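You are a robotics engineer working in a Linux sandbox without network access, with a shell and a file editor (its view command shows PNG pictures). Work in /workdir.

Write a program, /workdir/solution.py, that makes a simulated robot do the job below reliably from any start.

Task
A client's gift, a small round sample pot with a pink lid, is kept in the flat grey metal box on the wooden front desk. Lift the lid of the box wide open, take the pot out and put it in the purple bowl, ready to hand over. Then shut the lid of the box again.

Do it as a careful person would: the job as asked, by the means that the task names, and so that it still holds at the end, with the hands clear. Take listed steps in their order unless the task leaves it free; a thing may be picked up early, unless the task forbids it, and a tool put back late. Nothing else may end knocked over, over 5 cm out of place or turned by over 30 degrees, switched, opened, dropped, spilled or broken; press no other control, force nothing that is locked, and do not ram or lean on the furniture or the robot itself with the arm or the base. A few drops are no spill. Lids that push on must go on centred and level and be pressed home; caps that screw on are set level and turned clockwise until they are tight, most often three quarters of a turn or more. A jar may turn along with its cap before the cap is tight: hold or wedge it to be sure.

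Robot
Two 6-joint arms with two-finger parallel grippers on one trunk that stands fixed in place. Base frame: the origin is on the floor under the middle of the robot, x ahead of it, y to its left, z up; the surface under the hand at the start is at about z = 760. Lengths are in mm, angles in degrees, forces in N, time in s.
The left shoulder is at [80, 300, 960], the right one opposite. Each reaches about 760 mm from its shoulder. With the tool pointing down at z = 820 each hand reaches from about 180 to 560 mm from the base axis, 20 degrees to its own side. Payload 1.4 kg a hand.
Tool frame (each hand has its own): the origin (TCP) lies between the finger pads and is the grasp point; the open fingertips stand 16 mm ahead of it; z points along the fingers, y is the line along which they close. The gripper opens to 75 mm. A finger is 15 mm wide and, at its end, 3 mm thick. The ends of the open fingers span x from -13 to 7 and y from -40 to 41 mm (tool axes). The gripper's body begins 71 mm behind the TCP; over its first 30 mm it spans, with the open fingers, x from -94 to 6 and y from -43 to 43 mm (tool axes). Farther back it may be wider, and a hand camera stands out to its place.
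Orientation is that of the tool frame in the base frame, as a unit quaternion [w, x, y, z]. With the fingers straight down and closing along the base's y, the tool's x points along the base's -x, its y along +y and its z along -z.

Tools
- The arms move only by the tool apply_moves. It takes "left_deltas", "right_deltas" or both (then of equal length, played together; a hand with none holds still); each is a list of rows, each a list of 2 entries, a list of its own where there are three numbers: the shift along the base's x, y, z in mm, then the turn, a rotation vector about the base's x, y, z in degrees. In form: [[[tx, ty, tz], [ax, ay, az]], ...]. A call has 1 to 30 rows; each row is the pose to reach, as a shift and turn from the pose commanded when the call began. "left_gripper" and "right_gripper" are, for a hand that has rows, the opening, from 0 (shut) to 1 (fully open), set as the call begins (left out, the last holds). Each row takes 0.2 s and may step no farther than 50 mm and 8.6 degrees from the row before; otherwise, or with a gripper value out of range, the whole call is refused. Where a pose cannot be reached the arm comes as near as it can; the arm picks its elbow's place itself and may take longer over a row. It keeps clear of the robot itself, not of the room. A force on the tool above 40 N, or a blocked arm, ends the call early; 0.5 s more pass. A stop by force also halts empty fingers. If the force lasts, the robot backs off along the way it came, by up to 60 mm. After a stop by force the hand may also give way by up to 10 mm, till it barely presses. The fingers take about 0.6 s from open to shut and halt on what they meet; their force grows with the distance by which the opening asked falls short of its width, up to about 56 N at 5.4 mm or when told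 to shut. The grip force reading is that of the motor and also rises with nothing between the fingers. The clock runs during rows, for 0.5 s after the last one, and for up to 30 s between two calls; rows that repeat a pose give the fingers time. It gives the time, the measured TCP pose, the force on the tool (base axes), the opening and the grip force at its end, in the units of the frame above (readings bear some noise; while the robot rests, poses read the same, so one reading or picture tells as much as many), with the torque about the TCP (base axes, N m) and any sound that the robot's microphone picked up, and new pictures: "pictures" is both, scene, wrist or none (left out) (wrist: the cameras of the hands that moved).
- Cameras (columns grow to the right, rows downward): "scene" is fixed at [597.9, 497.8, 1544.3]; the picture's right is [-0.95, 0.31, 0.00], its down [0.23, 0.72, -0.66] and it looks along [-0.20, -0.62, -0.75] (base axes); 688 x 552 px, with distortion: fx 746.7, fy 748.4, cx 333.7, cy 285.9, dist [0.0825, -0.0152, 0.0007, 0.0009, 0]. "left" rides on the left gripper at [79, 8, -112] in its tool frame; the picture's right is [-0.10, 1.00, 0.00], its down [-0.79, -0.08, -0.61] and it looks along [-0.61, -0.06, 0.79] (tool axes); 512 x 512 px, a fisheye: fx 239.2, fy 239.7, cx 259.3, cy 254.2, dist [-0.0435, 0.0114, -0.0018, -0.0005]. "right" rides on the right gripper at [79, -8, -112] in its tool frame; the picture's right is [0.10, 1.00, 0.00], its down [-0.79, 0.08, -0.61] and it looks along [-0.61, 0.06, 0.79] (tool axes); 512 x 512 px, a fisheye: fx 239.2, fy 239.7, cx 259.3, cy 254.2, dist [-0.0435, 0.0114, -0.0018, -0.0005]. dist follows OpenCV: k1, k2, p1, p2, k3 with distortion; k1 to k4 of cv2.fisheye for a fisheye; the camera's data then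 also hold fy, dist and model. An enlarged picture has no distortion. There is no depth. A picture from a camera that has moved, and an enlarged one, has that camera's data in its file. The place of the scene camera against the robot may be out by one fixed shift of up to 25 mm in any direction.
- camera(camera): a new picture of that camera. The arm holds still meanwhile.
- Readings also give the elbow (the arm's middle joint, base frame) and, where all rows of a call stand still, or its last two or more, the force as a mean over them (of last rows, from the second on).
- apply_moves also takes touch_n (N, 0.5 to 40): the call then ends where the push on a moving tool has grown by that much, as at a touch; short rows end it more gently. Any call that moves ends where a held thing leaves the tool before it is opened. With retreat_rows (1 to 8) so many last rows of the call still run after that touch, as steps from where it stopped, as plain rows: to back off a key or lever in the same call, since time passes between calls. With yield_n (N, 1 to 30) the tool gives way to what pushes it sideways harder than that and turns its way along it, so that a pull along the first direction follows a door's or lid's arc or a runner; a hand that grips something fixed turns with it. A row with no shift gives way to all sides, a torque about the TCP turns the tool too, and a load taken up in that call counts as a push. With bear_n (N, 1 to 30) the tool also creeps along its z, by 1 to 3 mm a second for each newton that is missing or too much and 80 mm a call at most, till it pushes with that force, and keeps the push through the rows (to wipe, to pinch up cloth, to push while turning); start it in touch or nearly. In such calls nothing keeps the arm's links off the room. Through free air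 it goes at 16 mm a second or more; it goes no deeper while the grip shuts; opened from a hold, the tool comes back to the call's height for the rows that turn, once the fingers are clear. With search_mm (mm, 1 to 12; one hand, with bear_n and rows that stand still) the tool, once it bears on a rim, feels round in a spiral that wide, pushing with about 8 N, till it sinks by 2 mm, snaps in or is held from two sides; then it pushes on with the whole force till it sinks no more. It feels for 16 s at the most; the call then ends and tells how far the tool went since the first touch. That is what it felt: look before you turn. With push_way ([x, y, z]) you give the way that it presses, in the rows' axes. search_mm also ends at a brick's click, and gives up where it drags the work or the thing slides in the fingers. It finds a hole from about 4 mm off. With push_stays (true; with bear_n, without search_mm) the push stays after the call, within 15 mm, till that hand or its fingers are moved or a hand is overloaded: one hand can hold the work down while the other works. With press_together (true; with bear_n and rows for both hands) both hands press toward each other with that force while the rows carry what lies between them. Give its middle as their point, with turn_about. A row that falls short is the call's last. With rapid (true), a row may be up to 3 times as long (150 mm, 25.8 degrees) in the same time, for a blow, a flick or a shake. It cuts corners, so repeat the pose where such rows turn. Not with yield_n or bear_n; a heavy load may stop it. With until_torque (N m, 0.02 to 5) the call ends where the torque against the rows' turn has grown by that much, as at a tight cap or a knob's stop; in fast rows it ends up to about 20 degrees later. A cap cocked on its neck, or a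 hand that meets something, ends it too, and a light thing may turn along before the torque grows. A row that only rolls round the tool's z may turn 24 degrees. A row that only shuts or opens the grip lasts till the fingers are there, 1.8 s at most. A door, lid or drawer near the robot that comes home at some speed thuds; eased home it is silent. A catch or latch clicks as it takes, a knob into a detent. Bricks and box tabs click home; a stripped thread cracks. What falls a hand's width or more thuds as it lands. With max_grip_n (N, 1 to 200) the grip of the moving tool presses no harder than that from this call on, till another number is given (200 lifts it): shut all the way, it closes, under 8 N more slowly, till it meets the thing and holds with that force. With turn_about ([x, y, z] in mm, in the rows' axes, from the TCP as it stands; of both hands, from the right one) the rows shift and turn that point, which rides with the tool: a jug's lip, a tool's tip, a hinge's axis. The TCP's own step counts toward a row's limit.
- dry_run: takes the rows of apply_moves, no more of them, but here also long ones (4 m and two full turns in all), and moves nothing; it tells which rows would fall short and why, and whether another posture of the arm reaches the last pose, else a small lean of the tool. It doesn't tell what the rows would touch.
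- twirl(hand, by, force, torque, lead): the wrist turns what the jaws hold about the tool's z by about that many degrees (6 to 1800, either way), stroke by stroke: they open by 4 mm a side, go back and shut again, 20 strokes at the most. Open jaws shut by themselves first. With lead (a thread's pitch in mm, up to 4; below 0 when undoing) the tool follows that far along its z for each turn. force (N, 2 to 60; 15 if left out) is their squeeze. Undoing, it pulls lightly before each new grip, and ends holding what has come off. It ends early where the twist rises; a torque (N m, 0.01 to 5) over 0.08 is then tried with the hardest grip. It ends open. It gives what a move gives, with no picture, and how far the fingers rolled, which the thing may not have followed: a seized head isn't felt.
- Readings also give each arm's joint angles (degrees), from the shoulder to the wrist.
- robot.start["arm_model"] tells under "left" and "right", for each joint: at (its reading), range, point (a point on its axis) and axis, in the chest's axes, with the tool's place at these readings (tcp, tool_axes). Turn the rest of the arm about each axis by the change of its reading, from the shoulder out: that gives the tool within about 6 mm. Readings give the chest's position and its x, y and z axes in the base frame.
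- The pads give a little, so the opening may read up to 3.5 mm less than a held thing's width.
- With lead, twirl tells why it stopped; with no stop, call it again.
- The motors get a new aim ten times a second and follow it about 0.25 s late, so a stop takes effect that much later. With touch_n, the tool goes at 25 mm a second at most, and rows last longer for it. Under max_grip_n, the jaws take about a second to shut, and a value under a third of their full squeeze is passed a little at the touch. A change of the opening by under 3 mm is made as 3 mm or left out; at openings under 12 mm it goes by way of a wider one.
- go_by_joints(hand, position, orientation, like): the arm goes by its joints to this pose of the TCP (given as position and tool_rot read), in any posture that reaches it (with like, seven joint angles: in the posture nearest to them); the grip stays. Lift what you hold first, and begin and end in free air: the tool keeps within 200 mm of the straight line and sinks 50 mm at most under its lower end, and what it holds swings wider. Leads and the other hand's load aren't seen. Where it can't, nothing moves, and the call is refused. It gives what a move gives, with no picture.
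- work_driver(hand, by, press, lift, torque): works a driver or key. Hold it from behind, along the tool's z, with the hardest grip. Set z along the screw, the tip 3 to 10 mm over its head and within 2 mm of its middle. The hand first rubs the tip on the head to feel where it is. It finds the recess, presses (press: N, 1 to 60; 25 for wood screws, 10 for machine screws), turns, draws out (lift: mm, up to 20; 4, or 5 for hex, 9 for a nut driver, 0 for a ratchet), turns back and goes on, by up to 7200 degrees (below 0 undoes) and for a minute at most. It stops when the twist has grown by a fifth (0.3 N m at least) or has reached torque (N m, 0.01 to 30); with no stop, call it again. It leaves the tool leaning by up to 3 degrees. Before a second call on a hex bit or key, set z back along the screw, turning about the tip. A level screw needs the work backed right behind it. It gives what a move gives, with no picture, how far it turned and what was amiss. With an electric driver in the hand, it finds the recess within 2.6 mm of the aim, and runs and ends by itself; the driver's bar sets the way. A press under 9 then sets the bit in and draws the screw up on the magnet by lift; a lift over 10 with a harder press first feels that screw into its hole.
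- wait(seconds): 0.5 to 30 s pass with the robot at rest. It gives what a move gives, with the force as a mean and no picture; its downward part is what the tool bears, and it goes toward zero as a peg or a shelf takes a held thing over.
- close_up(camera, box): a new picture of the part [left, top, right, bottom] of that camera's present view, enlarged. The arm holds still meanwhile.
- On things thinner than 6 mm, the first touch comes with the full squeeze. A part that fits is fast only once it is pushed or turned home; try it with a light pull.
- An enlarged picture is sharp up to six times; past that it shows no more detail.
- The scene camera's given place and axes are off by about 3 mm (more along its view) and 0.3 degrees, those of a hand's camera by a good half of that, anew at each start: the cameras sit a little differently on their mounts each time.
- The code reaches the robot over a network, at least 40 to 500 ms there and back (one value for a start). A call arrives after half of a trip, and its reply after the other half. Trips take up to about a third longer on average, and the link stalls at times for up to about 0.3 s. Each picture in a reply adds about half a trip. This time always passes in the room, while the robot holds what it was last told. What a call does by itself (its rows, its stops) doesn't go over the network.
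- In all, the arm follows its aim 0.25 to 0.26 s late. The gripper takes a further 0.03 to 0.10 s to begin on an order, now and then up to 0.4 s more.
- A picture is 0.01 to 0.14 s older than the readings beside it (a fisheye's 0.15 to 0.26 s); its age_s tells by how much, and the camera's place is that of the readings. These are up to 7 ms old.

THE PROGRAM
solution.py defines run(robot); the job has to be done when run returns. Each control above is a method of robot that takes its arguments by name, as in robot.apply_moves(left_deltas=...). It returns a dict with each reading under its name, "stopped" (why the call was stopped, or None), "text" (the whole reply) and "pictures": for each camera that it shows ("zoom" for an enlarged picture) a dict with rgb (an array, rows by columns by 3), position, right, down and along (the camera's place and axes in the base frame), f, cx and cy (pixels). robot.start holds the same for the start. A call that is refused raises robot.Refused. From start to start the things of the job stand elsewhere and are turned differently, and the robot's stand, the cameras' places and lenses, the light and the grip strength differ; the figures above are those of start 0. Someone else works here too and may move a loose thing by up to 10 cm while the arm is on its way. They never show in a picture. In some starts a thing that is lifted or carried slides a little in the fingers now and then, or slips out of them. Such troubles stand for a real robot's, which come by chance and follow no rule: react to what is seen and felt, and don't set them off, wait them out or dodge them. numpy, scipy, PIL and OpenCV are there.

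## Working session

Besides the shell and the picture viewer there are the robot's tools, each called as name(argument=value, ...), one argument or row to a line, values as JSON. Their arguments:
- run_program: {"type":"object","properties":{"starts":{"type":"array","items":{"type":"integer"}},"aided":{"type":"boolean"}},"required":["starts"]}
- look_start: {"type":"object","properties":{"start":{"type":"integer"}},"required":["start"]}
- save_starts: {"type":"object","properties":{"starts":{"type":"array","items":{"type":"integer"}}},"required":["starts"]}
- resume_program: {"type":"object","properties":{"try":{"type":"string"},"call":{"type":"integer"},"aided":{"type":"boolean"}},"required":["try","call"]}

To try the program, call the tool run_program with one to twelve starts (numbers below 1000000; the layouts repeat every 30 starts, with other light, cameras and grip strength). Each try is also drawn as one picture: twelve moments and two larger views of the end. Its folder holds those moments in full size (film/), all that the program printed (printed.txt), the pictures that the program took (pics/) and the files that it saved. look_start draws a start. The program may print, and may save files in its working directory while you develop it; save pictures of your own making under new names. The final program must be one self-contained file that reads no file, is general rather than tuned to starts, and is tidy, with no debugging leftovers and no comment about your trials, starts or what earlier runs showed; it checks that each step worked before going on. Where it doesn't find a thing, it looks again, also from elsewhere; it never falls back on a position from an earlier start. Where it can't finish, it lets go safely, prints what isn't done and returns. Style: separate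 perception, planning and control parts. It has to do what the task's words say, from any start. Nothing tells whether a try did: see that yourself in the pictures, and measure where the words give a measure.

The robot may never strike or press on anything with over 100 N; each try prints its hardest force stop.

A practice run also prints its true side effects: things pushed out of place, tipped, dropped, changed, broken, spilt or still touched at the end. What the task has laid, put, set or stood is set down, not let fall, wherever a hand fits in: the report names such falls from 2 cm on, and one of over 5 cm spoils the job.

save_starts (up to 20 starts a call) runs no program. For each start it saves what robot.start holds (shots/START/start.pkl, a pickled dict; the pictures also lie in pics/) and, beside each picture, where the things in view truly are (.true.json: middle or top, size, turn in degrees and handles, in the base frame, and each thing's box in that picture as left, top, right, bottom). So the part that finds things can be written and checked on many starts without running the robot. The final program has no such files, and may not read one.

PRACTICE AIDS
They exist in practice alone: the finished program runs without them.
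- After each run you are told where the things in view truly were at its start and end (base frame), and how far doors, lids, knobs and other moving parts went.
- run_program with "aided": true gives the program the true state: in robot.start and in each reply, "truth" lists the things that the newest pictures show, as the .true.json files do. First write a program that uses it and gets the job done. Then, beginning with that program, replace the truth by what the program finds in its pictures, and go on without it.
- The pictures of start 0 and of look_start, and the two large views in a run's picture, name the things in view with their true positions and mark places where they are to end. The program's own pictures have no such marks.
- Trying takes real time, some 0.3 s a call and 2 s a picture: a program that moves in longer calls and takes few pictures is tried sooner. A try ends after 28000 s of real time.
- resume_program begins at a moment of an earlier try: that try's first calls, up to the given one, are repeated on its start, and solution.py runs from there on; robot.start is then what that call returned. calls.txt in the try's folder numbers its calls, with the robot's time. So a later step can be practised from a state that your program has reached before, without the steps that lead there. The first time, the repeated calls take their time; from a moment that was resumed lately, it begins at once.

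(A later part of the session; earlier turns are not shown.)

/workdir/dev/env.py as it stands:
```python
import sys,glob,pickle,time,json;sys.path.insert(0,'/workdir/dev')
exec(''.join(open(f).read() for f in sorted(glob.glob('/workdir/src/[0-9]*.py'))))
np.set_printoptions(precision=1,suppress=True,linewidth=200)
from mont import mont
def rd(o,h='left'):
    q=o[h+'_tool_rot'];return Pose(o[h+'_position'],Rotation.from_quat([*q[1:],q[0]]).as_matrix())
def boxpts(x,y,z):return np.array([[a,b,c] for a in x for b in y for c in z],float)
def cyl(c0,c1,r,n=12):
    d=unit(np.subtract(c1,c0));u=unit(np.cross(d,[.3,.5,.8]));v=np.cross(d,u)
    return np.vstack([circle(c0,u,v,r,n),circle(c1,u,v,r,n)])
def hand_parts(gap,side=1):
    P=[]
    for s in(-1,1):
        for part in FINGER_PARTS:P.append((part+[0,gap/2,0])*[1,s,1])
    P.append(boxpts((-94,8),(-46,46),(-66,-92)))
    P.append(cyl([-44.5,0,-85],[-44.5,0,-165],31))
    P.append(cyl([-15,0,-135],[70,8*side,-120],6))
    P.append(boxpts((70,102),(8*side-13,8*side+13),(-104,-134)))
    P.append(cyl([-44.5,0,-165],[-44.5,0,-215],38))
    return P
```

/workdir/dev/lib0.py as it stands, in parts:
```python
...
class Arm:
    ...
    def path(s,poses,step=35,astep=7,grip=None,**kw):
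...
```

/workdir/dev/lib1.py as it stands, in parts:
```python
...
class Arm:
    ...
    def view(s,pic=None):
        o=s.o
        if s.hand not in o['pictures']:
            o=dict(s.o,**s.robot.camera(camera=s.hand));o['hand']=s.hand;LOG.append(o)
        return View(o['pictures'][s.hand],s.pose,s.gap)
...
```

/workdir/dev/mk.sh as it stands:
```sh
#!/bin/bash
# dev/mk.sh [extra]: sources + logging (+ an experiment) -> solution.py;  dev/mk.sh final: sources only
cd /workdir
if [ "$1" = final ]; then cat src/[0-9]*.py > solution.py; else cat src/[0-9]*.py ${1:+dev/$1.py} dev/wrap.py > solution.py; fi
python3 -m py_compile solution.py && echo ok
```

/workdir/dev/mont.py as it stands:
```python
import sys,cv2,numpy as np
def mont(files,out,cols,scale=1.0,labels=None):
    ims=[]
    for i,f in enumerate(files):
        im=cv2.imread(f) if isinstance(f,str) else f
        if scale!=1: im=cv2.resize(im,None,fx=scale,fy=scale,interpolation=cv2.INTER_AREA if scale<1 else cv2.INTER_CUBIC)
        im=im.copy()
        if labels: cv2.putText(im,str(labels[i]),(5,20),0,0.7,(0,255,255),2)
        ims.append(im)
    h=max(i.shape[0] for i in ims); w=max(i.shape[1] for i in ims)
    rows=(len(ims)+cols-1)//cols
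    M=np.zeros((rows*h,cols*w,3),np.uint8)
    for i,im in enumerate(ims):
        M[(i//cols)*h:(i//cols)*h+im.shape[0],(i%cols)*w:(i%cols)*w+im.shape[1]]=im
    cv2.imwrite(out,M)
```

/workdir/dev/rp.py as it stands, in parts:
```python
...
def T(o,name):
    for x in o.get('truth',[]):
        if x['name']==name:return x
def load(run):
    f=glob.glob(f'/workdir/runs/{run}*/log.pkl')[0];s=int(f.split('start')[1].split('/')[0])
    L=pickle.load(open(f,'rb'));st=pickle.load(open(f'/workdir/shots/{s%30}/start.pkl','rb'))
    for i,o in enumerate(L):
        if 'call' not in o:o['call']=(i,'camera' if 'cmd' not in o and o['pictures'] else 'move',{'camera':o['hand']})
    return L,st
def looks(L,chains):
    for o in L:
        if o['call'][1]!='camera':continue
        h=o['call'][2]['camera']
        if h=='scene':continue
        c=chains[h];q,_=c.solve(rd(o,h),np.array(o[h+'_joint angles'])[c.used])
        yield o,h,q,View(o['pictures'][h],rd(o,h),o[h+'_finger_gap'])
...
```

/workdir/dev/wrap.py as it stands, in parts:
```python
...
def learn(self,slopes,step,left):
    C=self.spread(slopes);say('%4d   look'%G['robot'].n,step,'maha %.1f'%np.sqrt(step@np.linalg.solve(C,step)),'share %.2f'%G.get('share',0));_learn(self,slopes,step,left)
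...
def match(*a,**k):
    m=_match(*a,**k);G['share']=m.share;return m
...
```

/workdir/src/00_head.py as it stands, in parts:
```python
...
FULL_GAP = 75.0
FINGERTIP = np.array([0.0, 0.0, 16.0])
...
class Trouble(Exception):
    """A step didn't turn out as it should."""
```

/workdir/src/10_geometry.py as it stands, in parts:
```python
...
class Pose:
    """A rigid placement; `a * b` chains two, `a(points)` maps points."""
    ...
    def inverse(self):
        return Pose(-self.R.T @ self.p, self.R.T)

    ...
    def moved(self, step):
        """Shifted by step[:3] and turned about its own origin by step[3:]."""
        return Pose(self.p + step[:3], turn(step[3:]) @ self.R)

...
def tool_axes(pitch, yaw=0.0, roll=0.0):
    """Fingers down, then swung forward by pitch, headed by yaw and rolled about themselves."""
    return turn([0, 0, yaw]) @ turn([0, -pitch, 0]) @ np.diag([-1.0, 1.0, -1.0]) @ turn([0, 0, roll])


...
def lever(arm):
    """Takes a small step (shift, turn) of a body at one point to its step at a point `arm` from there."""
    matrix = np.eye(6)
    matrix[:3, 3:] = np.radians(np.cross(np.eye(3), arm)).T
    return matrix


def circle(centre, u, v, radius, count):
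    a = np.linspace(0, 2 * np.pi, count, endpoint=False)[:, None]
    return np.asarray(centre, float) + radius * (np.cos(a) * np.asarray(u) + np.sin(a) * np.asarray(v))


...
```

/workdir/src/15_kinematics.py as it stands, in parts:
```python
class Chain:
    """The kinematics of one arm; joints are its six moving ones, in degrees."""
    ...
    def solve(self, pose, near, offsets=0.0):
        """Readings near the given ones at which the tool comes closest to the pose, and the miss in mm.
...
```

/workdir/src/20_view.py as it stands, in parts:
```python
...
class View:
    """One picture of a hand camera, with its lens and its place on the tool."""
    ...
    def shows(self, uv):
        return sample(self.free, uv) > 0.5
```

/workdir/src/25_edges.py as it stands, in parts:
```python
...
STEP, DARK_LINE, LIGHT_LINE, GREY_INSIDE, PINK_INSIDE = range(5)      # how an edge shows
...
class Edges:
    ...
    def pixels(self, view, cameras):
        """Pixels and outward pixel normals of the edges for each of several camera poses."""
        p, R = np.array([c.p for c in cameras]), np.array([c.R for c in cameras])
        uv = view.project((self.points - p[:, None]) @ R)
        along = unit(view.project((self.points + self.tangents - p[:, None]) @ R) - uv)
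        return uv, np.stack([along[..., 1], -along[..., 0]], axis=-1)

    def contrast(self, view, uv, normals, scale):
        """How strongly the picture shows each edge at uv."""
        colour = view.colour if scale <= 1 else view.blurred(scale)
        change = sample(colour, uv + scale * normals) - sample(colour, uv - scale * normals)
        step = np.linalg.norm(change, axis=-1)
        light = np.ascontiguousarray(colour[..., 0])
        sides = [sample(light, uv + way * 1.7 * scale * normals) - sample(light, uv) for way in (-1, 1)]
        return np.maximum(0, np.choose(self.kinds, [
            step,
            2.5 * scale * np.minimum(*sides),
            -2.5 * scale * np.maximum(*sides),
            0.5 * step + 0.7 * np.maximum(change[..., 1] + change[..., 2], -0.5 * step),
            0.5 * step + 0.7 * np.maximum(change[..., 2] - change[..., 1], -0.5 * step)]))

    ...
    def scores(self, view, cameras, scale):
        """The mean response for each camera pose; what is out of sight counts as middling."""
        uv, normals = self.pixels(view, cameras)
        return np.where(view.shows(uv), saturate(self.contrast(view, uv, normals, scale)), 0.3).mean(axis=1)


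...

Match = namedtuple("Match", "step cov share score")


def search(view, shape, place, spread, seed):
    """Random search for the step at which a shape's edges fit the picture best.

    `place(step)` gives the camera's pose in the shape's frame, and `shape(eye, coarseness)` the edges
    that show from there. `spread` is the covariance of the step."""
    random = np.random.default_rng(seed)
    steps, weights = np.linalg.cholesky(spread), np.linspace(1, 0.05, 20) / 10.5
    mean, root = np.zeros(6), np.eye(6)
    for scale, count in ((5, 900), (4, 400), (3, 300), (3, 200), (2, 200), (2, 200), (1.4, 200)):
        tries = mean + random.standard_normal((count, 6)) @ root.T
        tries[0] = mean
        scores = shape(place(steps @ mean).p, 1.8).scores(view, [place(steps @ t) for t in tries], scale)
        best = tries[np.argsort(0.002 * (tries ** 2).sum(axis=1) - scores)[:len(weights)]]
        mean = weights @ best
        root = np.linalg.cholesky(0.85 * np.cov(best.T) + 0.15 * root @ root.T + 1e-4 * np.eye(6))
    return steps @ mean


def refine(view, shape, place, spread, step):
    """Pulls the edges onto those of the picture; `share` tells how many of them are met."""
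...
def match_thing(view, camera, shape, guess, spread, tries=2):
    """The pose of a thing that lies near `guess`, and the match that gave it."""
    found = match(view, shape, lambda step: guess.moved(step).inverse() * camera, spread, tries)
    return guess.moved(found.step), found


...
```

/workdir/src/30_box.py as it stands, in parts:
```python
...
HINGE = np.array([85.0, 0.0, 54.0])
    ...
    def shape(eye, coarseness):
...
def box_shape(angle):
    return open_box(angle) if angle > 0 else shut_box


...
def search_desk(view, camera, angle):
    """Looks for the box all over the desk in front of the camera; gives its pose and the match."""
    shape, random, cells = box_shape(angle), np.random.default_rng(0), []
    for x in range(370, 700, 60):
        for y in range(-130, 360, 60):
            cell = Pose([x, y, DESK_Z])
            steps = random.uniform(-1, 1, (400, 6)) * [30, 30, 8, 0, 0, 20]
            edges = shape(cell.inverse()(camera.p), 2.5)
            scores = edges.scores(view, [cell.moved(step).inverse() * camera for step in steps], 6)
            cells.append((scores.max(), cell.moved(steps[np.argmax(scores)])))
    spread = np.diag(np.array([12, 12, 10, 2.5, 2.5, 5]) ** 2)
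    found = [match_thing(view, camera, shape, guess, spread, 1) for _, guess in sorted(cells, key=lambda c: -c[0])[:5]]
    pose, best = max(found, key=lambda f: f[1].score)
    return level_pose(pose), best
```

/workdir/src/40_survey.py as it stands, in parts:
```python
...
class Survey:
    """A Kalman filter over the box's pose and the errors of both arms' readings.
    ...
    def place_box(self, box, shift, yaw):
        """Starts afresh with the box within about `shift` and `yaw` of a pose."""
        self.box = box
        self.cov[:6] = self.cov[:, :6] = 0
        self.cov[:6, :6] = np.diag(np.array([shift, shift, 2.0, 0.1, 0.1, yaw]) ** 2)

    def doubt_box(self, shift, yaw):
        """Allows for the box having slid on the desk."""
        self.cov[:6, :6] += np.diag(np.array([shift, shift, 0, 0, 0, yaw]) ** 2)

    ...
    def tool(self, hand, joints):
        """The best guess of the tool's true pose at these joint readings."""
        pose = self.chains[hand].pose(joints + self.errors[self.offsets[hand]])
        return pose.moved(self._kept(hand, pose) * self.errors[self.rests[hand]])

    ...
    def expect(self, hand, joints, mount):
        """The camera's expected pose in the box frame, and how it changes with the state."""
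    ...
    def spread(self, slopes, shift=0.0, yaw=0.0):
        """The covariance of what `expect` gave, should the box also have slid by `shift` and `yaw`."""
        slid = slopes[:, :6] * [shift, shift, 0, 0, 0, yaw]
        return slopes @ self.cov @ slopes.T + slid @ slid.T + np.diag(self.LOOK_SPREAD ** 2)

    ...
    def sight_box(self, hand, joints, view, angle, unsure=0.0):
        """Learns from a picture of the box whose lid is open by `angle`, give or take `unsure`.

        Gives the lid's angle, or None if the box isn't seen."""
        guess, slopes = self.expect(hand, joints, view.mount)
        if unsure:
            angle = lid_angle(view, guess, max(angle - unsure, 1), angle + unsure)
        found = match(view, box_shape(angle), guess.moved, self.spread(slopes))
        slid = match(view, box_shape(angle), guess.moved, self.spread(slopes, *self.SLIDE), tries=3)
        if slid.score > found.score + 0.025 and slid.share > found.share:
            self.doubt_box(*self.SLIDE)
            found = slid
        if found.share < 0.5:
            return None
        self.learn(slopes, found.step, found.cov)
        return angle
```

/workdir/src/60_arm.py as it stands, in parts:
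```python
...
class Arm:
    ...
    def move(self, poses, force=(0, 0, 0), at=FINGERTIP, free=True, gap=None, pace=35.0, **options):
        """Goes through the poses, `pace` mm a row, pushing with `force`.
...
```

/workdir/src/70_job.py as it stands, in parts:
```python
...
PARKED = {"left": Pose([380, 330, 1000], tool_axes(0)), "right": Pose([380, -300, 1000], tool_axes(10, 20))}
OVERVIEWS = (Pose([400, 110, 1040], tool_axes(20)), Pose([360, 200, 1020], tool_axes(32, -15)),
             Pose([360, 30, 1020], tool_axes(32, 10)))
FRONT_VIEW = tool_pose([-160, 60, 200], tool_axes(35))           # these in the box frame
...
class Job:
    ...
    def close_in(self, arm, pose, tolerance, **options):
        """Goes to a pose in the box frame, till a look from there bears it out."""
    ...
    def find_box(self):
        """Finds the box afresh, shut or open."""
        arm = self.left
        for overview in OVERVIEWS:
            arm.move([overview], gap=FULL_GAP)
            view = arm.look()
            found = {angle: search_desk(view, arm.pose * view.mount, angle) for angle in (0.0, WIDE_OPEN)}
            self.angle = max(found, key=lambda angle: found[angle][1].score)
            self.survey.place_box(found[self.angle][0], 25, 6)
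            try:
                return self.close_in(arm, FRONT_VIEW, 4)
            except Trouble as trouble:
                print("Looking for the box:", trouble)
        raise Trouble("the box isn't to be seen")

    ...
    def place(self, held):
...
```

View /workdir/dev/m1.png

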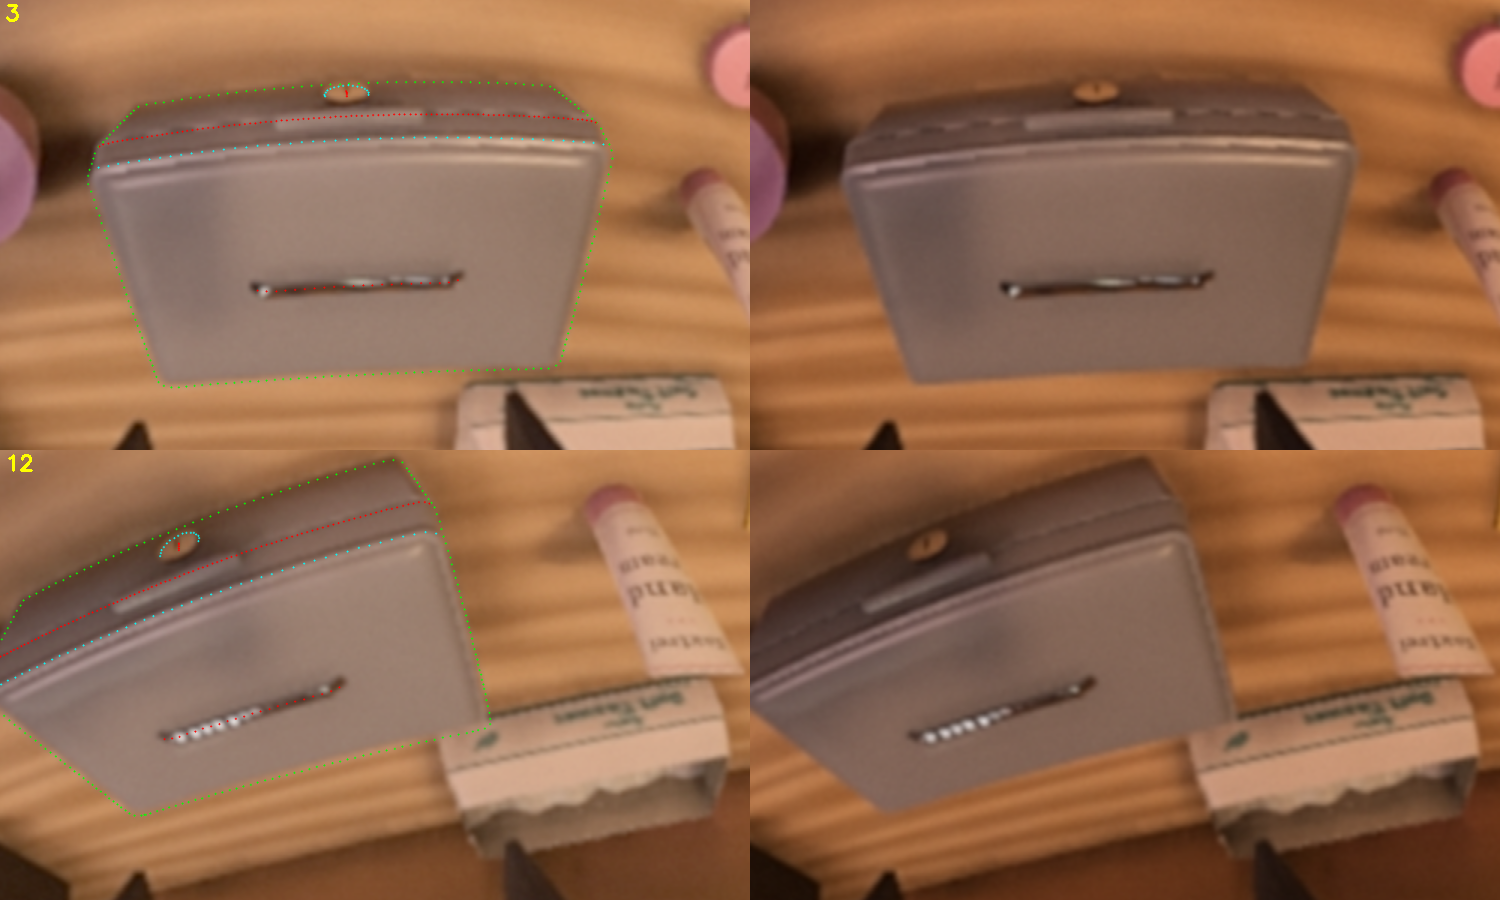

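```bash
cd /workdir && nproc && ls runs/*/log.pkl && cat > dev/bench_make.py <<'E'
from rp import *
from multiprocessing import Pool
def one(run):
    L,st=load(run);S=Survey({h:Chain(st,h) for h in('left','right')});out=[]
    S.place_box(Pose(np.array(T(L[0],'cash box lid')['pivot'])-HINGE),3,.5)
    for o,h,q,v in looks(L,S.chains):
        t=T(o,'cash box lid')
        if t is None:continue
        ang=t['now'] if t['now']>1 else 0
        S.place_box(Pose(np.array(t['pivot'])-HINGE),2,1.5)
        g,H=S.expect(h,q,v.mount);C=S.spread(H);sh=box_shape(ang);r=np.random.default_rng(0);Lc=np.linalg.cholesky(C)
        tries=r.standard_normal((4000,6))@Lc.T*1.2;sc=sh(g.p,2).scores(v,[g.moved(s) for s in tries],2)
        c=[refine(v,sh,g.moved,C,s) for s in tries[np.argsort(-sc)[:10]]]+[match(v,sh,g.moved,C,3)]
        m=max(c,key=lambda m:m.score);ref=g.moved(m.step)
        print(run,o['call'][0],h,ang,m.step,'%.2f %.3f (match %.3f)'%(m.share,m.score,c[-1].score),flush=True)
        S.learn(H,m.step,m.cov)
        out.append(dict(run=run,n=o['call'][0],h=h,ang=ang,pic=o['pictures'][h],tool=(rd(o,h).p,rd(o,h).R),gap=o[h+'_finger_gap'],ref=(ref.p,ref.R),score=m.score,share=m.share))
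    return out
if __name__=='__main__':
    with Pool() as p:R=sum(p.map(one,sys.argv[1:]),[])
    pickle.dump(R,open('/workdir/dev/bench.pkl','wb'))
E
OMP_NUM_THREADS=1 python3 dev/bench_make.py 013 016 017 018 019 020 | sort -n -k1 -k2 | awk '{print $1,$2,$3,$4,$(NF-3),$(NF-2),$NF}' | column -c 200
```

```text
2
runs/002_start0/log.pkl
runs/003_start0/log.pkl
runs/004_start0/log.pkl
runs/005_start0/log.pkl
runs/006_start1/log.pkl
runs/006_start10/log.pkl
runs/006_start14/log.pkl
runs/006_start2/log.pkl
runs/006_start8/log.pkl
runs/008_start0/log.pkl
runs/010_start0/log.pkl
runs/010_start1/log.pkl
runs/010_start2/log.pkl
runs/011_start0/log.pkl
runs/012_start1/log.pkl
runs/013_start0/log.pkl
runs/013_start2/log.pkl
runs/013_start3/log.pkl
runs/013_start4/log.pkl
runs/013_start5/log.pkl
runs/013_start6/log.pkl
runs/014_start8/log.pkl
runs/015_start0/log.pkl
runs/016_start0/log.pkl
runs/016_start3/log.pkl
runs/017_start0/log.pkl
runs/018_start0/log.pkl
runs/019_start2/log.pkl
runs/020_start1/log.pklbash: column: command not found
```

```bash
cd /workdir && python3 - <<'E'
p='dev/rp.py';s=open(p).read()
s=s.replace("f'/workdir/runs/{run}*/log.pkl')[0]","f'/workdir/runs/{run}'+('' if 'start' in run else '*')+'/log.pkl')[0]")
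s=s[:s.index("if __name__")]
open(p,'w').write(s)
E
OMP_NUM_THREADS=1 python3 dev/bench_make.py 013_start2 013_start3 013_start4 013_start5 013_start6 014_start8 016_start3 017 018 019 020 > dev/out.txt 2>&1; sort -k1,1 -k2,2n dev/out.txt | awk '{printf "%s/%s%s a%s %s %s %s | ", $1,$2,substr($3,1,1),$4,$(NF-3),$(NF-2),$NF} NR%5==0{print ""}' | sed 's/_start/s/g' | tail -30
```

```text
013s2/3l a0 0.77 0.513 0.513) | 013s2/6l a0 0.69 0.471 0.470) | 013s3/3l a0 0.80 0.544 0.543) | 013s3/6l a0 0.73 0.499 0.494) | 013s4/6l a0 0.52 0.388 0.388) | 
013s4/12l a0 0.50 0.449 0.443) | 013s5/6l a0 0.67 0.462 0.405) | 013s5/8l a0 0.66 0.471 0.468) | 013s6/4l a0 0.68 0.494 0.474) | 013s6/9l a0 0.67 0.459 0.458) | 
014s8/1l a0 0.86 0.533 0.533) | 016s3/4r a0 0.76 0.461 0.455) | 016s3/10r a0 0.75 0.431 0.431) | 016s3/27l a0 0.73 0.532 0.532) | 016s3/33l a0 0.68 0.519 0.517) | 
017/3l a0 0.78 0.487 0.487) | 017/6l a0 0.85 0.520 0.520) | 017/10r a0 0.76 0.420 0.419) | 017/15r a0 0.75 0.426 0.421) | 017/26l a0 0.81 0.533 0.533) | 
017/30l a0 0.76 0.527 0.524) | 017/47l a20.2 0.82 0.494 0.494) | 017/54l a13.0 0.66 0.498 0.493) | 017/59l a6.3 0.68 0.465 0.465) | 017/62l a11.0 0.79 0.477 0.477) | 
017/77l a0 1.00 0.486 0.486) | 017/80l a0 0.93 0.502 0.502) | 017/83l a0 0.71 0.455 0.350) | 017/86l a0 0.70 0.422 0.422) | 017/91r a0 0.69 0.395 0.383) | 
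017/94r a0 0.78 0.468 0.468) | 017/97r a0 0.74 0.470 0.470) | 018/3l a0 0.78 0.487 0.487) | 018/6l a0 0.81 0.518 0.518) | 018/10r a0 0.72 0.445 0.444) | 
018/15r a0 0.76 0.428 0.428) | 018/26l a0 0.78 0.537 0.537) | 018/32l a0 0.77 0.532 0.531) | 018/49l a21.1 0.80 0.494 0.494) | 018/64l a22.5 0.81 0.552 0.552) | 
018/69l a22.5 0.79 0.471 0.471) | 018/73l a23.8 0.76 0.408 0.408) | 018/87l a105.0 0.80 0.459 0.459) | 018/90l a105.0 0.83 0.555 0.555) | 018/93l a105.0 0.87 0.573 0.573) | 
018/96l a105.0 0.85 0.505 0.505) | 018/101r a105.0 0.85 0.513 0.513) | 018/104r a105.0 0.75 0.497 0.497) | 018/107r a105.0 0.73 0.444 0.444) | 019/3l a0 0.75 0.491 0.407) | 
019/6l a0 0.79 0.520 0.520) | 019/10r a0 0.78 0.461 0.457) | 019/14r a0 0.80 0.424 0.424) | 019/26l a0 0.76 0.532 0.532) | 019/30l a0 0.75 0.531 0.531) | 
019/52l a19.8 0.84 0.518 0.517) | 019/73l a105.0 0.86 0.572 0.571) | 019/76l a105.0 0.82 0.597 0.597) | 019/79l a105.0 0.83 0.574 0.574) | 019/83r a105.0 0.87 0.504 0.503) | 
019/86r a105.0 0.79 0.539 0.537) | 019/90r a105.0 0.81 0.512 0.512) | 019/94r a105.0 0.74 0.482 0.482) | 019/98r a105.0 0.85 0.456 0.456) | 019/101l a105.0 0.87 0.588 0.588) | 
019/131l a0 0.76 0.518 0.518) | 019/141l a0 0.80 0.498 0.498) | 020/3l a0 0.72 0.489 0.486) | 020/6l a0 0.80 0.512 0.511) | 020/9l a0 0.82 0.530 0.530) | 
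020/12l a0 0.75 0.478 0.478) | 020/15l a0 0.83 0.525 0.525) | 020/18l a0 0.72 0.475 0.475) | 020/21l a0 0.81 0.510 0.510) | 
```

```bash
cd /workdir && cat > dev/bench.py <<'E'
from rp import *
import env
from multiprocessing import Pool
R=[r for r in pickle.load(open('/workdir/dev/bench.pkl','rb')) if r['share']>.6]
def one(i):
    r=R[i];v=View(r['pic'],Pose(*r['tool']),r['gap']);ref=Pose(*r['ref']);rng=np.random.default_rng(i);out=[]
    H=lever(ref.p)
    for big in (0,1):
        C=np.diag(np.array([6,6,6,2,2,2.])**2)+H@np.diag(np.array([25,25,2,.1,.1,5] if big else [3,3,1,.1,.1,1])**2)@H.T
        g=ref.moved(np.linalg.cholesky(C)@rng.standard_normal(6));t=time.process_time()
        m=match(v,box_shape(r['ang']),g.moved,C);c=g.moved(m.step)
        e=np.linalg.norm((c*v.mount.inverse()).p-(ref*v.mount.inverse()).p)
        out.append((r['run'][:3],r['n'],big,e,r['score']-m.score,m.share,time.process_time()-t))
    return out
if __name__=='__main__':
    with Pool() as p:O=sum(p.map(one,range(len(R))),[])
    for big in(0,1):
        o=[x for x in O if x[2]==big];bad=[x for x in o if x[3]>5 and x[4]>.012]
        print('big',big,'bad',len(bad),'of',len(o),'cpu %.2f'%np.mean([x[6] for x in o]),['%s/%d e%.0f d%.2f q%.2f'%(x[0],x[1],x[3],x[4],x[5]) for x in bad])
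E
export OMP_NUM_THREADS=1; python3 dev/bench.py; python3 - <<'E'
p='/workdir/src/25_edges.py';s=open(p).read()
s=s.replace('''        return np.maximum(0, np.choose(self.kinds, [
            step,
            2.5 * scale * np.minimum(*sides),
            -2.5 * scale * np.maximum(*sides),''','''        line_gain = 2.5 * scale if scale <= 2 else 0.0        # a thin line is lost in the blur
        return np.maximum(0, np.choose(self.kinds, [
            step,
            line_gain * np.minimum(*sides),
            -line_gain * np.maximum(*sides),''')
open(p,'w').write(s)
E
python3 dev/bench.py
```

```text
big 0 bad 6 of 72 cpu 0.34 ['016/10 e15 d0.06 q0.60', '017/10 e17 d0.04 q0.60', '017/62 e25 d0.16 q0.43', '017/86 e21 d0.04 q0.57', '017/91 e13 d0.03 q0.64', '020/12 e26 d0.16 q0.44']
big 1 bad 10 of 72 cpu 0.33 ['013/6 e82 d0.19 q0.42', '016/4 e12 d0.08 q0.61', '016/10 e18 d0.06 q0.60', '017/3 e34 d0.18 q0.47', '017/26 e62 d0.19 q0.43', '017/91 e16 d0.02 q0.70', '018/15 e28 d0.05 q0.58', '018/32 e43 d0.24 q0.33', '019/26 e67 d0.24 q0.39', '020/12 e56 d0.15 q0.43']
big 0 bad 7 of 72 cpu 0.34 ['013/6 e17 d0.06 q0.64', '013/4 e12 d0.16 q0.40', '017/15 e15 d0.04 q0.60', '017/62 e36 d0.15 q0.47', '017/91 e12 d0.01 q0.71', '018/73 e7 d0.09 q0.44', '019/14 e12 d0.05 q0.63']
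big 1 bad 3 of 72 cpu 0.33 ['013/6 e17 d0.16 q0.31', '018/10 e23 d0.06 q0.55', '018/69 e7 d0.09 q0.53']
```

```bash
cd /workdir && python3 - <<'E'
p='/workdir/dev/bench.py';s=open(p).read()
s=s.replace("for big in (0,1):\n        C=","for big in (0,0,1,1):\n        C=").replace("def one(i):","if len(sys.argv)>1:exec(open(sys.argv[1]).read())\ndef one(i):")
open(p,'w').write(s)
E
cat > dev/vA.py <<'E'
def rivals(view, shape, place, spread, found, count=1500):
    edges = shape(place(found.step).p, 1.8)
    uv, normals = edges.pixels(view, [place(found.step)] + [place(found.step + 0.1 * e) for e in np.eye(6)])
    slopes = np.sum((uv[1:] - uv[0]) * normals[0], axis=-1).T / 0.1
    slopes = slopes[(edges.kinds >= GREY_INSIDE) & view.shows(uv[0])]
    stiffness = np.linalg.inv(spread)
    loose = np.linalg.inv(stiffness + slopes.T @ slopes / max(len(slopes), 1) / 1.0)
    mean = found.step - loose @ stiffness @ found.step
    tries = mean + np.random.default_rng(0).standard_normal((count, 6)) @ np.linalg.cholesky(loose).T * 1.2
    scores = edges.scores(view, [place(t) for t in tries], 2)
    return tries[np.argsort(-scores)[:5]]
def match(view, shape, place, spread, tries=2):
    found = [refine(view, shape, place, spread, search(view, shape, place, spread, seed)) for seed in range(tries)]
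    best = max(found, key=lambda m: m.score)
    found += [refine(view, shape, place, spread, s) for s in rivals(view, shape, place, spread, best)]
    return max(found, key=lambda m: m.score)
E
cat > dev/vB.py <<'E'
def search(view, shape, place, spread, seed):
    random = np.random.default_rng(seed)
    steps, weights = np.linalg.cholesky(spread), np.linspace(1, 0.05, 20) / 10.5
    mean, root = np.zeros(6), np.eye(6)
    plan=((5, 900), (4, 400), (3, 300), (3, 200), (2, 200), (2, 200), (1.4, 200)) if seed%2==0 else ((3,1500),(2,1000),(2,500),(2,300),(2,200),(1.4,200))
    for scale, count in plan:
        tries = mean + random.standard_normal((count, 6)) @ root.T
        tries[0] = mean
        scores = shape(place(steps @ mean).p, 1.8).scores(view, [place(steps @ t) for t in tries], scale)
        best = tries[np.argsort(0.002 * (tries ** 2).sum(axis=1) - scores)[:len(weights)]]
        mean = weights @ best
        root = np.linalg.cholesky(0.85 * np.cov(best.T) + 0.15 * root @ root.T + 1e-4 * np.eye(6))
    return steps @ mean
def match(view, shape, place, spread, tries=4):
    found = [refine(view, shape, place, spread, search(view, shape, place, spread, seed)) for seed in range(tries)]
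    return max(found, key=lambda m: m.score)
E
cat dev/vB.py dev/vA.py > dev/vC.py
export OMP_NUM_THREADS=1; for v in A B C; do echo $v; python3 dev/bench.py dev/v$v.py; done
```

```text
A
big 0 bad 4 of 144 cpu 0.51 ['013/6 e17 d0.06 q0.64', '017/15 e15 d0.04 q0.57', '017/62 e35 d0.14 q0.51', '019/14 e12 d0.05 q0.62']
big 1 bad 8 of 144 cpu 0.50 ['013/9 e139 d0.02 q0.49', '017/10 e21 d0.04 q0.53', '017/54 e23 d0.14 q0.42', '017/62 e51 d0.12 q0.47', '017/91 e17 d0.02 q0.71', '017/97 e74 d0.19 q0.43', '018/49 e82 d0.16 q0.48', '019/14 e20 d0.04 q0.52']
B
big 0 bad 1 of 144 cpu 0.84 ['017/62 e36 d0.15 q0.47']
big 1 bad 7 of 144 cpu 0.84 ['013/6 e12 d0.09 q0.45', '013/9 e44 d0.11 q0.49', '017/54 e6 d0.06 q0.58', '017/91 e17 d0.02 q0.71', '017/97 e90 d0.18 q0.46', '018/49 e82 d0.16 q0.50', '019/14 e20 d0.05 q0.49']
C
big 0 bad 1 of 144 cpu 0.61 ['017/62 e36 d0.15 q0.47']
big 1 bad 8 of 144 cpu 0.61 ['013/6 e13 d0.09 q0.47', '013/9 e34 d0.07 q0.50', '017/54 e9 d0.05 q0.54', '017/62 e51 d0.12 q0.46', '017/91 e17 d0.02 q0.72', '017/97 e92 d0.19 q0.47', '018/49 e82 d0.16 q0.50', '019/14 e20 d0.05 q0.47']
```

```bash
cd /workdir && python3 - <<'E'
p='src/25_edges.py';s=open(p).read()
s=s.replace('''    for scale, count in ((5, 900), (4, 400), (3, 300), (3, 200), (2, 200), (2, 200), (1.4, 200)):
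''','''    for scale, count in SEARCH_ROUNDS[seed % len(SEARCH_ROUNDS)]:
''')
s=s.replace('''Match = namedtuple("Match", "step cov share score")
''','''Match = namedtuple("Match", "step cov share score")
SEARCH_ROUNDS = (((5, 900), (4, 400), (3, 300), (3, 200), (2, 200), (2, 200), (1.4, 200)),      # blur, tries
                 ((3, 1500), (2, 1000), (2, 500), (2, 300), (2, 200), (1.4, 200)))
''')
s=s.replace("def match(view, shape, place, spread, tries=2):","def match(view, shape, place, spread, tries=4):")
open(p,'w').write(s)
p='src/40_survey.py';s=open(p).read()
s=s[:s.index("        found = match(view, box_shape(angle), guess.moved, self.spread(slopes))")]+'''        shape, spread = box_shape(angle), self.spread(slopes)
        found = match(view, shape, guess.moved, spread)
        if found.share < 0.68 or surprise(found.step, spread) > 3.5:
            slid = match(view, shape, guess.moved, self.spread(slopes, *self.SLIDE), tries=8)
            found = max(found, slid, key=lambda m: m.score)
            if found.share < 0.6:
                return None
            if surprise(found.step, spread) > 4.5:
                self.doubt_box(*self.SLIDE)
            found = refine(view, shape, guess.moved, self.spread(slopes), found.step)
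        self.learn(slopes, found.step, found.cov)
        return angle
'''
open(p,'w').write(s)
p='src/10_geometry.py';s=open(p).read()
s=s.replace('''def circle(''','''def surprise(step, spread):
    """The size of a step in standard deviations."""
    return np.sqrt(step @ np.linalg.solve(spread, step))


def circle(''')
open(p,'w').write(s)
p='src/30_box.py';s=open(p).read()
s=s.replace("match_thing(view, camera, shape, guess, spread, 1) for _, guess in sorted(cells, key=lambda c: -c[0])[:5]]","match_thing(view, camera, shape, guess, spread) for _, guess in sorted(cells, key=lambda c: -c[0])[:4]]")
open(p,'w').write(s)
p='src/70_job.py';s=open(p).read()
s=s.replace('''OVERVIEWS = (Pose([400, 110, 1040], tool_axes(20)), Pose([360, 200, 1020], tool_axes(32, -15)),
             Pose([360, 30, 1020], tool_axes(32, 10)))''','''OVERVIEWS = (Pose([345, 170, 985], tool_axes(35)), Pose([400, 110, 1040], tool_axes(20)),
             Pose([360, 30, 1020], tool_axes(32, 10)), Pose([360, 280, 1020], tool_axes(32, -15)))''')
a=s.index("            self.angle = max(found");b=s.index('        raise Trouble("the box isn\'t to be seen")')
s=s[:a]+'''            self.angle = max(found, key=lambda angle: found[angle][1].score)
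            box, fit = found[self.angle]
            if fit.share > 0.64:
                self.survey.place_box(box, 25, 6)
                return self.close_in(arm, FRONT_VIEW, 4)
'''+s[b:]
s=s.replace('''        arm = self.left
        for overview in OVERVIEWS:
            arm.move([overview], gap=FULL_GAP)''','''        arm = self.left
        arm.move([PARKED["left"]], gap=FULL_GAP)
        for overview in OVERVIEWS:
            arm.move([overview])''')
open(p,'w').write(s)
E
cat > dev/q.py <<'E'
from rp import *
for run,ns in(('020',(3,6,12,18)),('019',(3,6,76,141)),('018',(3,93))):
  L,st=load(run);S=Survey({h:Chain(st,h) for h in('left','right')})
  for o,h,q,v in looks(L,S.chains):
    if o['call'][0] not in ns:continue
    true=Pose(np.array(T(o,'cash box lid')['pivot'])-HINGE);cam=S.tool(h,q)*v.mount;t=time.time();out=[]
    for a in (0,105):
        b,m=search_desk(v,cam,a);out.append('%d %s %.2f %.3f'%(a,(b.p-true.p)[:2],m.share,m.score))
    print(run,o['call'][0],T(o,'cash box lid')['now'],out,'%.1f'%(time.time()-t))
E
OMP_NUM_THREADS=1 python3 dev/q.py; dev/mk.sh
```

```text
020 3 -0.0 ['0 [-7.4 -4.6] 0.73 0.489', '105 [-4.2 -4.6] 0.63 0.456'] 6.1
020 6 -0.0 ['0 [-7.3 -2.4] 0.80 0.512', '105 [-15.9  -1.6] 0.56 0.347'] 6.5
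020 12 -0.0 ['0 [-6.8 -2.7] 0.74 0.479', '105 [-15.1  -1.4] 0.55 0.366'] 6.3
020 18 -0.0 ['0 [-7.1 -3.1] 0.71 0.477', '105 [-184.8    5.6] 0.56 0.352'] 6.1
019 3 -0.0 ['0 [-7.  16.3] 0.59 0.545', '105 [-11.2  16.1] 0.59 0.463'] 5.9
019 6 -0.0 ['0 [-9.5 13. ] 0.79 0.522', '105 [-16.1  12.7] 0.52 0.347'] 6.4
019 76 105.0 ['0 [-5.3 14.1] 0.70 0.563', '105 [-12.   11.6] 0.83 0.597'] 5.2
019 141 -0.0 ['0 [-7.7 14.8] 0.81 0.498', '105 [-9.7 13.7] 0.47 0.331'] 6.5
018 3 -0.0 ['0 [-15.4  14.7] 0.76 0.485', '105 [-161.9    9.6] 0.59 0.365'] 5.5
018 93 105.0 ['0 [-2.1  9.8] 0.59 0.508', '105 [-11.1   6.8] 0.87 0.574'] 5.1
ok
```

run_program(
  starts=[1],
  aided=true,
)

```text
start 1: the program ran to its end; ended at 62 s after 46 calls; force stops 0; side effects: cash box is still touched; cash box lid is still touched; picture: runs/021_start1/film.png
truly, at the start (base frame, mm): cash box lid middle [528.0, 121.0, 836.0], turned to -0.0 degrees (shut 0.0, open 105.0); mask bowl middle [447.0, -90.0, 788.0], turned 142.0 degrees; gift card middle [420.0, -310.0, 760.0], turned -100.0 degrees; body tape measure middle [416.0, 350.0, 768.0], turned -180.0 degrees; tube of hand cream middle [520.0, 350.0, 825.0], turned -100.0 degrees; cash box middle [530.0, 121.0, 786.0], turned -90.0 degrees; receipt printer feed button middle [649.0, -325.0, 891.0], slid to -0.0 (shut 0.0, open 2.0); card reader middle [534.0, 88.0, 804.0], turned 180.0 degrees; dust cloth middle [462.0, 548.0, 763.0], its own corners [[372.0, 660.0, 763.0], [349.0, 464.0, 764.0], [546.0, 440.0, 764.0], [569.0, 636.0, 764.0]], 100% lying open; receipt printer middle [720.0, -280.0, 824.0], turned -90.0 degrees; front desk left top drawer middle [490.0, 490.0, 621.0], slid to 0.0 (shut 0.0, open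 343.0); aroma diffuser power switch middle [625.0, -546.0, 786.0], turned to -7.0 degrees (shut -7.0, open 7.0); receipt printer paper lid middle [745.0, -280.0, 879.0], turned to -0.0 degrees (shut 0.0, open 95.0); aroma diffuser lid middle [703.0, -520.0, 879.0], turned to -0.0 degrees (shut 0.0, open 100.0); aroma diffuser middle [696.0, -520.0, 815.0], turned -90.0 degrees; tissue box middle [770.0, 320.0, 796.0], turned -88.0 degrees
truly, at the end (base frame, mm): cash box lid middle [530.0, 121.0, 836.0], turned to -0.0 degrees (shut 0.0, open 105.0); mask bowl middle [447.0, -91.0, 788.0], turned 142.0 degrees; card reader middle [536.0, 88.0, 801.0], turned 179.0 degrees; cash box middle [532.0, 121.0, 786.0], turned -90.0 degrees; jar of sugar scrub middle [546.0, 205.0, 790.0], turned -172.0 degrees; body tape measure middle [416.0, 350.0, 768.0], turned -180.0 degrees; tube of hand cream middle [520.0, 350.0, 825.0], turned -100.0 degrees; receipt printer middle [720.0, -280.0, 824.0], turned -90.0 degrees; receipt printer paper lid middle [745.0, -280.0, 879.0], turned to -0.0 degrees (shut 0.0, open 95.0); tissue box middle [770.0, 320.0, 796.0], turned -88.0 degrees; dust cloth middle [462.0, 548.0, 763.0], its own corners [[372.0, 660.0, 763.0], [349.0, 464.0, 764.0], [546.0, 440.0, 764.0], [569.0, 636.0, 764.0]], 100% lying open
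truly, parts that move: cash box lid turns from 0 (shut) to 105 (open) degrees: -0 at the start, -0 to 7.5 on the way, -0 at the end; receipt printer feed button slides from 0 (shut) to 2 (open) mm: -0 at the start, -0 to -0 on the way, -0 at the end; front desk left top drawer slides from 0 (shut) to 343 (open) mm: 0 at the start, 0 to 0 on the way, 0 at the end; aroma diffuser power switch turns from -7 (shut) to 7 (open) degrees: -7 at the start, -7 to -7 on the way, -7 at the end; receipt printer paper lid turns from 0 (shut) to 95 (open) degrees: -0 at the start, -0 to -0 on the way, -0 at the end; aroma diffuser lid turns from 0 (shut) to 100 (open) degrees: -0 at the start, -0 to -0 on the way, -0 at the end; front desk right top drawer slides from 0 (shut) to 343 (open) mm: 0 at the start, 0 to 0 on the way, 0 at the end
EXC
```

```bash
cd /workdir && cat runs/021_start1/dev.txt | cut -c1-200
```

```text
   7   look [-4.7  1.6 -3.5 -0.7 -1.2 -0. ] maha 0.8 share 0.80
   7 find_box t=13 lid -0.0 piv [616.0, 121.0, 814.0] off [-0.7 -8.7  0.3] bowl [447.0, -90.0, 788.0] gaps 75.1 75.1
  11   look [-3.8 -8.1 -7.6  1.  -1.2 -1.2] maha 1.4 share 0.79
  14   look [-0.3  0.1 -0.6  0.1  0.1 -0.2] maha 0.6 share 0.76
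  19   look [ 1.7  0.2  0.3 -0.1  0.3 -0. ] maha 0.9 share 0.73
  24 brace_box t=33 lid -0.0 piv [616.0, 121.0, 814.0] off [0.2 0.5 0.7] bowl [447.0, -90.0, 788.0] gaps 75.1 0.0
  28   look [ 0.6  0.  -1.  -0.  -0.2 -0.5] maha 0.5 share 0.74
  32   look [ 0.2 -0.3 -0.9  0.  -0.1  0. ] maha 0.6 share 0.77
  37 pinch_tab t=49 lid 0.0 piv [616.0, 121.0, 814.0] off [-0.3  0.8  0.8] bowl [447.0, -90.0, 788.0] gaps 9.0 0.0
       bear 6 [-119.9   34.5] left [-86.3 -11.3  59.7] 9.0
       bear 6 [-119.9   34.1] left [-87.2 -13.6  60.7] 9.0
       bear 6 [-119.8   33.9] left [-87.1 -13.5  61.2] 9.0
       bear 8 [-119.3   28.2] left [-86.8 -13.1  62. ] 9.0
   HEARD 46 click
   STOP 46 stopped in row 9 (left hand): the held thing left the tool; the comman
  46 release_catch FAILED Trouble('a hand lost its hold at the catch') t=62 lid -0.0 piv [618.0, 121.0, 814.0] off [-2.3  0.8  0.8] bowl [447.0, -91.0, 788.0] gaps 0.0 0.0
Traceback (most recent call last):
  File "solution.py", line 1349, in run
    try:_run(robot)
        ~~~~^^^^^^^
  File "solution.py", line 1281, in run
    job.open_lid()
    ~~~~~~~~~~~~^^
  File "solution.py", line 1048, in open_lid
    self.release_catch(seat)
    ~~~~~~~~~~~~~~~~~~^^^^^^
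  File "solution.py", line 1320, in g
    try:o=f(self,*a,**k)
          ~^^^^^^^^^^^^^
  File "solution.py", line 1094, in release_catch
    raise Trouble("a hand lost its hold at the catch")
<run_path>.Trouble: a hand lost its hold at the catch
```

```bash
cd /workdir && cat > dev/tr.py <<'E'
# trace: python3 dev/tr.py RUN hand first last
from rp import *
L,st=load(sys.argv[1]);h=sys.argv[2];pt=eval(sys.argv[5]) if len(sys.argv)>5 else FINGERTIP
for i,o in enumerate(L[:-1]+[L[-1]]):
    n=o['call'][0]
    if not int(sys.argv[3])<=n<=int(sys.argv[4]) or o['call'][1] in('camera','close_up','wait'):continue
    c=Chain(st,h);e=L[min(i+1,len(L)-1)]['est'];B=Pose(*e['box']);P=B.inverse()*Pose(*e[h]);t=T(o,'cash box lid')
    print(n,o['tag'][:10],'t%.1f'%o['clock'],P(pt),'gap',o[h+'_finger_gap'],'F',o[h+'_wrist_force'],'lid',t and t['now'],t and t['pivot'],(o['stopped'] or '')[:18],o.get('heard',''))
E
python3 dev/tr.py 021 right 15 46 NAIL | grep -v pinch_tab;  python3 dev/tr.py 021 left 29 46 PINCH; sed -n 44,50p runs/021_start1/calls.txt | cut -c1-300
```

```text
15 brace_box t24.3 [ -59.9 -137.5   75.2] gap 0.0 F [-0.6, -0.9, 2.1] lid -0.0 [616.0, 121.0, 814.0]  
16 brace_box t25.2 [ -61.4 -138.1   71.5] gap 0.0 F [-9.9, -4.0, 0.6] lid -0.0 [616.0, 121.0, 814.0]  
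17 brace_box t26.0 [ -58.3 -136.3   72.4] gap 0.0 F [-0.8, 0.0, 0.5] lid -0.0 [616.0, 121.0, 814.0]  
20 brace_box t29.0 [ -60.3 -124.7   66.9] gap 0.0 F [1.5, -0.4, 0.5] lid -0.0 [616.0, 121.0, 814.0]  
21 brace_box t29.9 [ -59.5 -125.9   66.6] gap 0.0 F [-1.0, -0.6, 1.2] lid -0.0 [616.0, 121.0, 814.0]  
22 brace_box t30.7 [ -59.9 -125.9   65. ] gap 0.0 F [0.4, 0.1, 0.2] lid -0.0 [616.0, 121.0, 814.0]  
23 brace_box t32.0 [ -60.7 -119.6   60.9] gap 0.0 F [-5.6, -3.4, 1.0] lid -0.0 [616.0, 121.0, 814.0]  
24 brace_box t33.4 [ -64.3 -122.5   44.9] gap 0.0 F [-0.4, 0.0, 1.5] lid -0.0 [616.0, 121.0, 814.0]  
38 release_ca t50.5 [ -67.  -119.9   34.5] gap 0.0 F [-5.2, -3.7, 1.9] lid 0.0 [616.0, 121.0, 814.0]  
39 release_ca t52.1 [ -67.1 -119.9   34.2] gap 0.0 F [-4.8, -3.9, 2.4] lid 0.1 [616.0, 121.0, 814.0]  
40 release_ca t53.1 [ -67.1 -119.9   34.1] gap 0.0 F [-4.4, -3.2, 2.4] lid 0.1 [616.0, 121.0, 814.0]  
41 release_ca t54.4 [ -67.3 -119.9   34. ] gap 0.0 F [-4.1, -4.2, 2.0] lid 0.2 [616.0, 121.0, 814.0]  
42 release_ca t55.4 [ -67.3 -119.8   33.9] gap 0.0 F [-3.9, -3.5, 3.2] lid 0.2 [616.0, 121.0, 814.0]  
43 release_ca t56.7 [ -67.4 -119.8   33.6] gap 0.0 F [-4.1, -3.5, 2.3] lid 0.3 [616.0, 121.0, 814.0]  
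44 release_ca t57.9 [ -70.1 -119.3   28.2] gap 0.0 F [0.6, -1.5, 1.4] lid 0.3 [616.0, 121.0, 814.0]  
45 release_ca t59.2 [ -70.5 -119.7   26.4] gap 0.0 F [-0.9, -1.7, 3.5] lid 7.5 [617.0, 121.0, 814.0]  
46 release_ca t61.7 [ -70.5 -119.7   26.4] gap 0.0 F [-1.0, -1.4, 2.8] lid -0.0 [618.0, 121.0, 814.0] stopped in row 9 ( click
29 pinch_tab t41.2 [-101.3   -9.1   59.1] gap 51.9 F [-1.5, 1.7, -2.8] lid -0.0 [616.0, 121.0, 814.0]  
30 pinch_tab t42.2 [-99.8 -10.6  59.6] gap 51.9 F [-1.8, 1.0, 1.7] lid -0.0 [616.0, 121.0, 814.0]  
33 pinch_tab t45.2 [-95.8  -9.5  60. ] gap 19.1 F [-2.9, 0.6, -0.8] lid -0.0 [616.0, 121.0, 814.0]  
34 pinch_tab t46.1 [-91.9  -8.5  60.8] gap 19.1 F [-1.7, 0.0, -1.4] lid -0.0 [616.0, 121.0, 814.0]  
35 pinch_tab t46.9 [-86.3 -11.   64. ] gap 19.1 F [-2.2, 2.1, 1.2] lid -0.0 [616.0, 121.0, 814.0]  
36 pinch_tab t47.8 [-86.3 -11.2  59.8] gap 19.1 F [-2.0, 2.0, 2.4] lid -0.0 [616.0, 121.0, 814.0]  
37 pinch_tab t49.0 [-86.3 -11.3  59.7] gap 9.0 F [-0.9, -0.7, -0.3] lid 0.0 [616.0, 121.0, 814.0]  
38 release_ca t50.5 [-86.3 -11.3  59.7] gap 9.0 F [-0.9, -0.9, -0.1] lid 0.0 [616.0, 121.0, 814.0]  
39 release_ca t52.1 [-87.2 -13.6  60.7] gap 9.0 F [-0.8, 2.9, -3.3] lid 0.1 [616.0, 121.0, 814.0]  
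40 release_ca t53.1 [-87.2 -13.6  60.7] gap 9.0 F [-0.8, 3.0, -4.0] lid 0.1 [616.0, 121.0, 814.0]  
41 release_ca t54.4 [-87.1 -13.5  61.2] gap 9.0 F [-0.8, 2.6, -4.1] lid 0.2 [616.0, 121.0, 814.0]  
42 release_ca t55.4 [-87.1 -13.5  61.2] gap 9.0 F [-0.8, 2.6, -4.4] lid 0.2 [616.0, 121.0, 814.0]  
43 release_ca t56.7 [-86.8 -13.1  62. ] gap 9.0 F [-0.7, 2.3, -6.7] lid 0.3 [616.0, 121.0, 814.0]  
44 release_ca t57.9 [-86.8 -13.1  62. ] gap 9.0 F [1.7, 2.0, -6.6] lid 0.3 [616.0, 121.0, 814.0]  
45 release_ca t59.2 [-84.5 -13.6  83.1] gap 7.8 F [-4.1, 2.5, -2.3] lid 7.5 [617.0, 121.0, 814.0]  
46 release_ca t61.7 [-84.5 -13.6  83.1] gap 0.0 F [-1.2, -0.5, 1.2] lid -0.0 [618.0, 121.0, 814.0] stopped in row 9 ( click
44 57.9 s apply_moves
45 59.2 s apply_moves
46 61.7 s apply_moves
```

```bash
cd /workdir && ls runs/021_start1/film runs/021_start1/pics | tr '\n' ' '; python3 - <<'E'
import sys,glob;sys.path.insert(0,'dev')
from mont import *
f=sorted(glob.glob('runs/021_start1/pics/*right.png'))[-1:]+sorted(glob.glob('runs/021_start1/pics/*left.png'))[-1:]
mont(f,'dev/m1.png',2,1.5)
E
```

```text
runs/021_start1/film: 00_0s.png 01_12s.png 02_17s.png 03_22s.png 04_29s.png 05_37s.png 06_37s.png 07_42s.png 08_48s.png 09_53s.png 10_59s.png 11_62s.png  runs/021_start1/pics: 000_left.json 000_left.png 000_right.json 000_right.png 000_scene.json 000_scene.png 004_left.json 004_left.png 008_left.json 008_left.png 013_right.json 013_right.png 017_right.json 017_right.png 022_right.json 022_right.png 033_left.json 033_left.png 038_left.json 038_left.png 
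```

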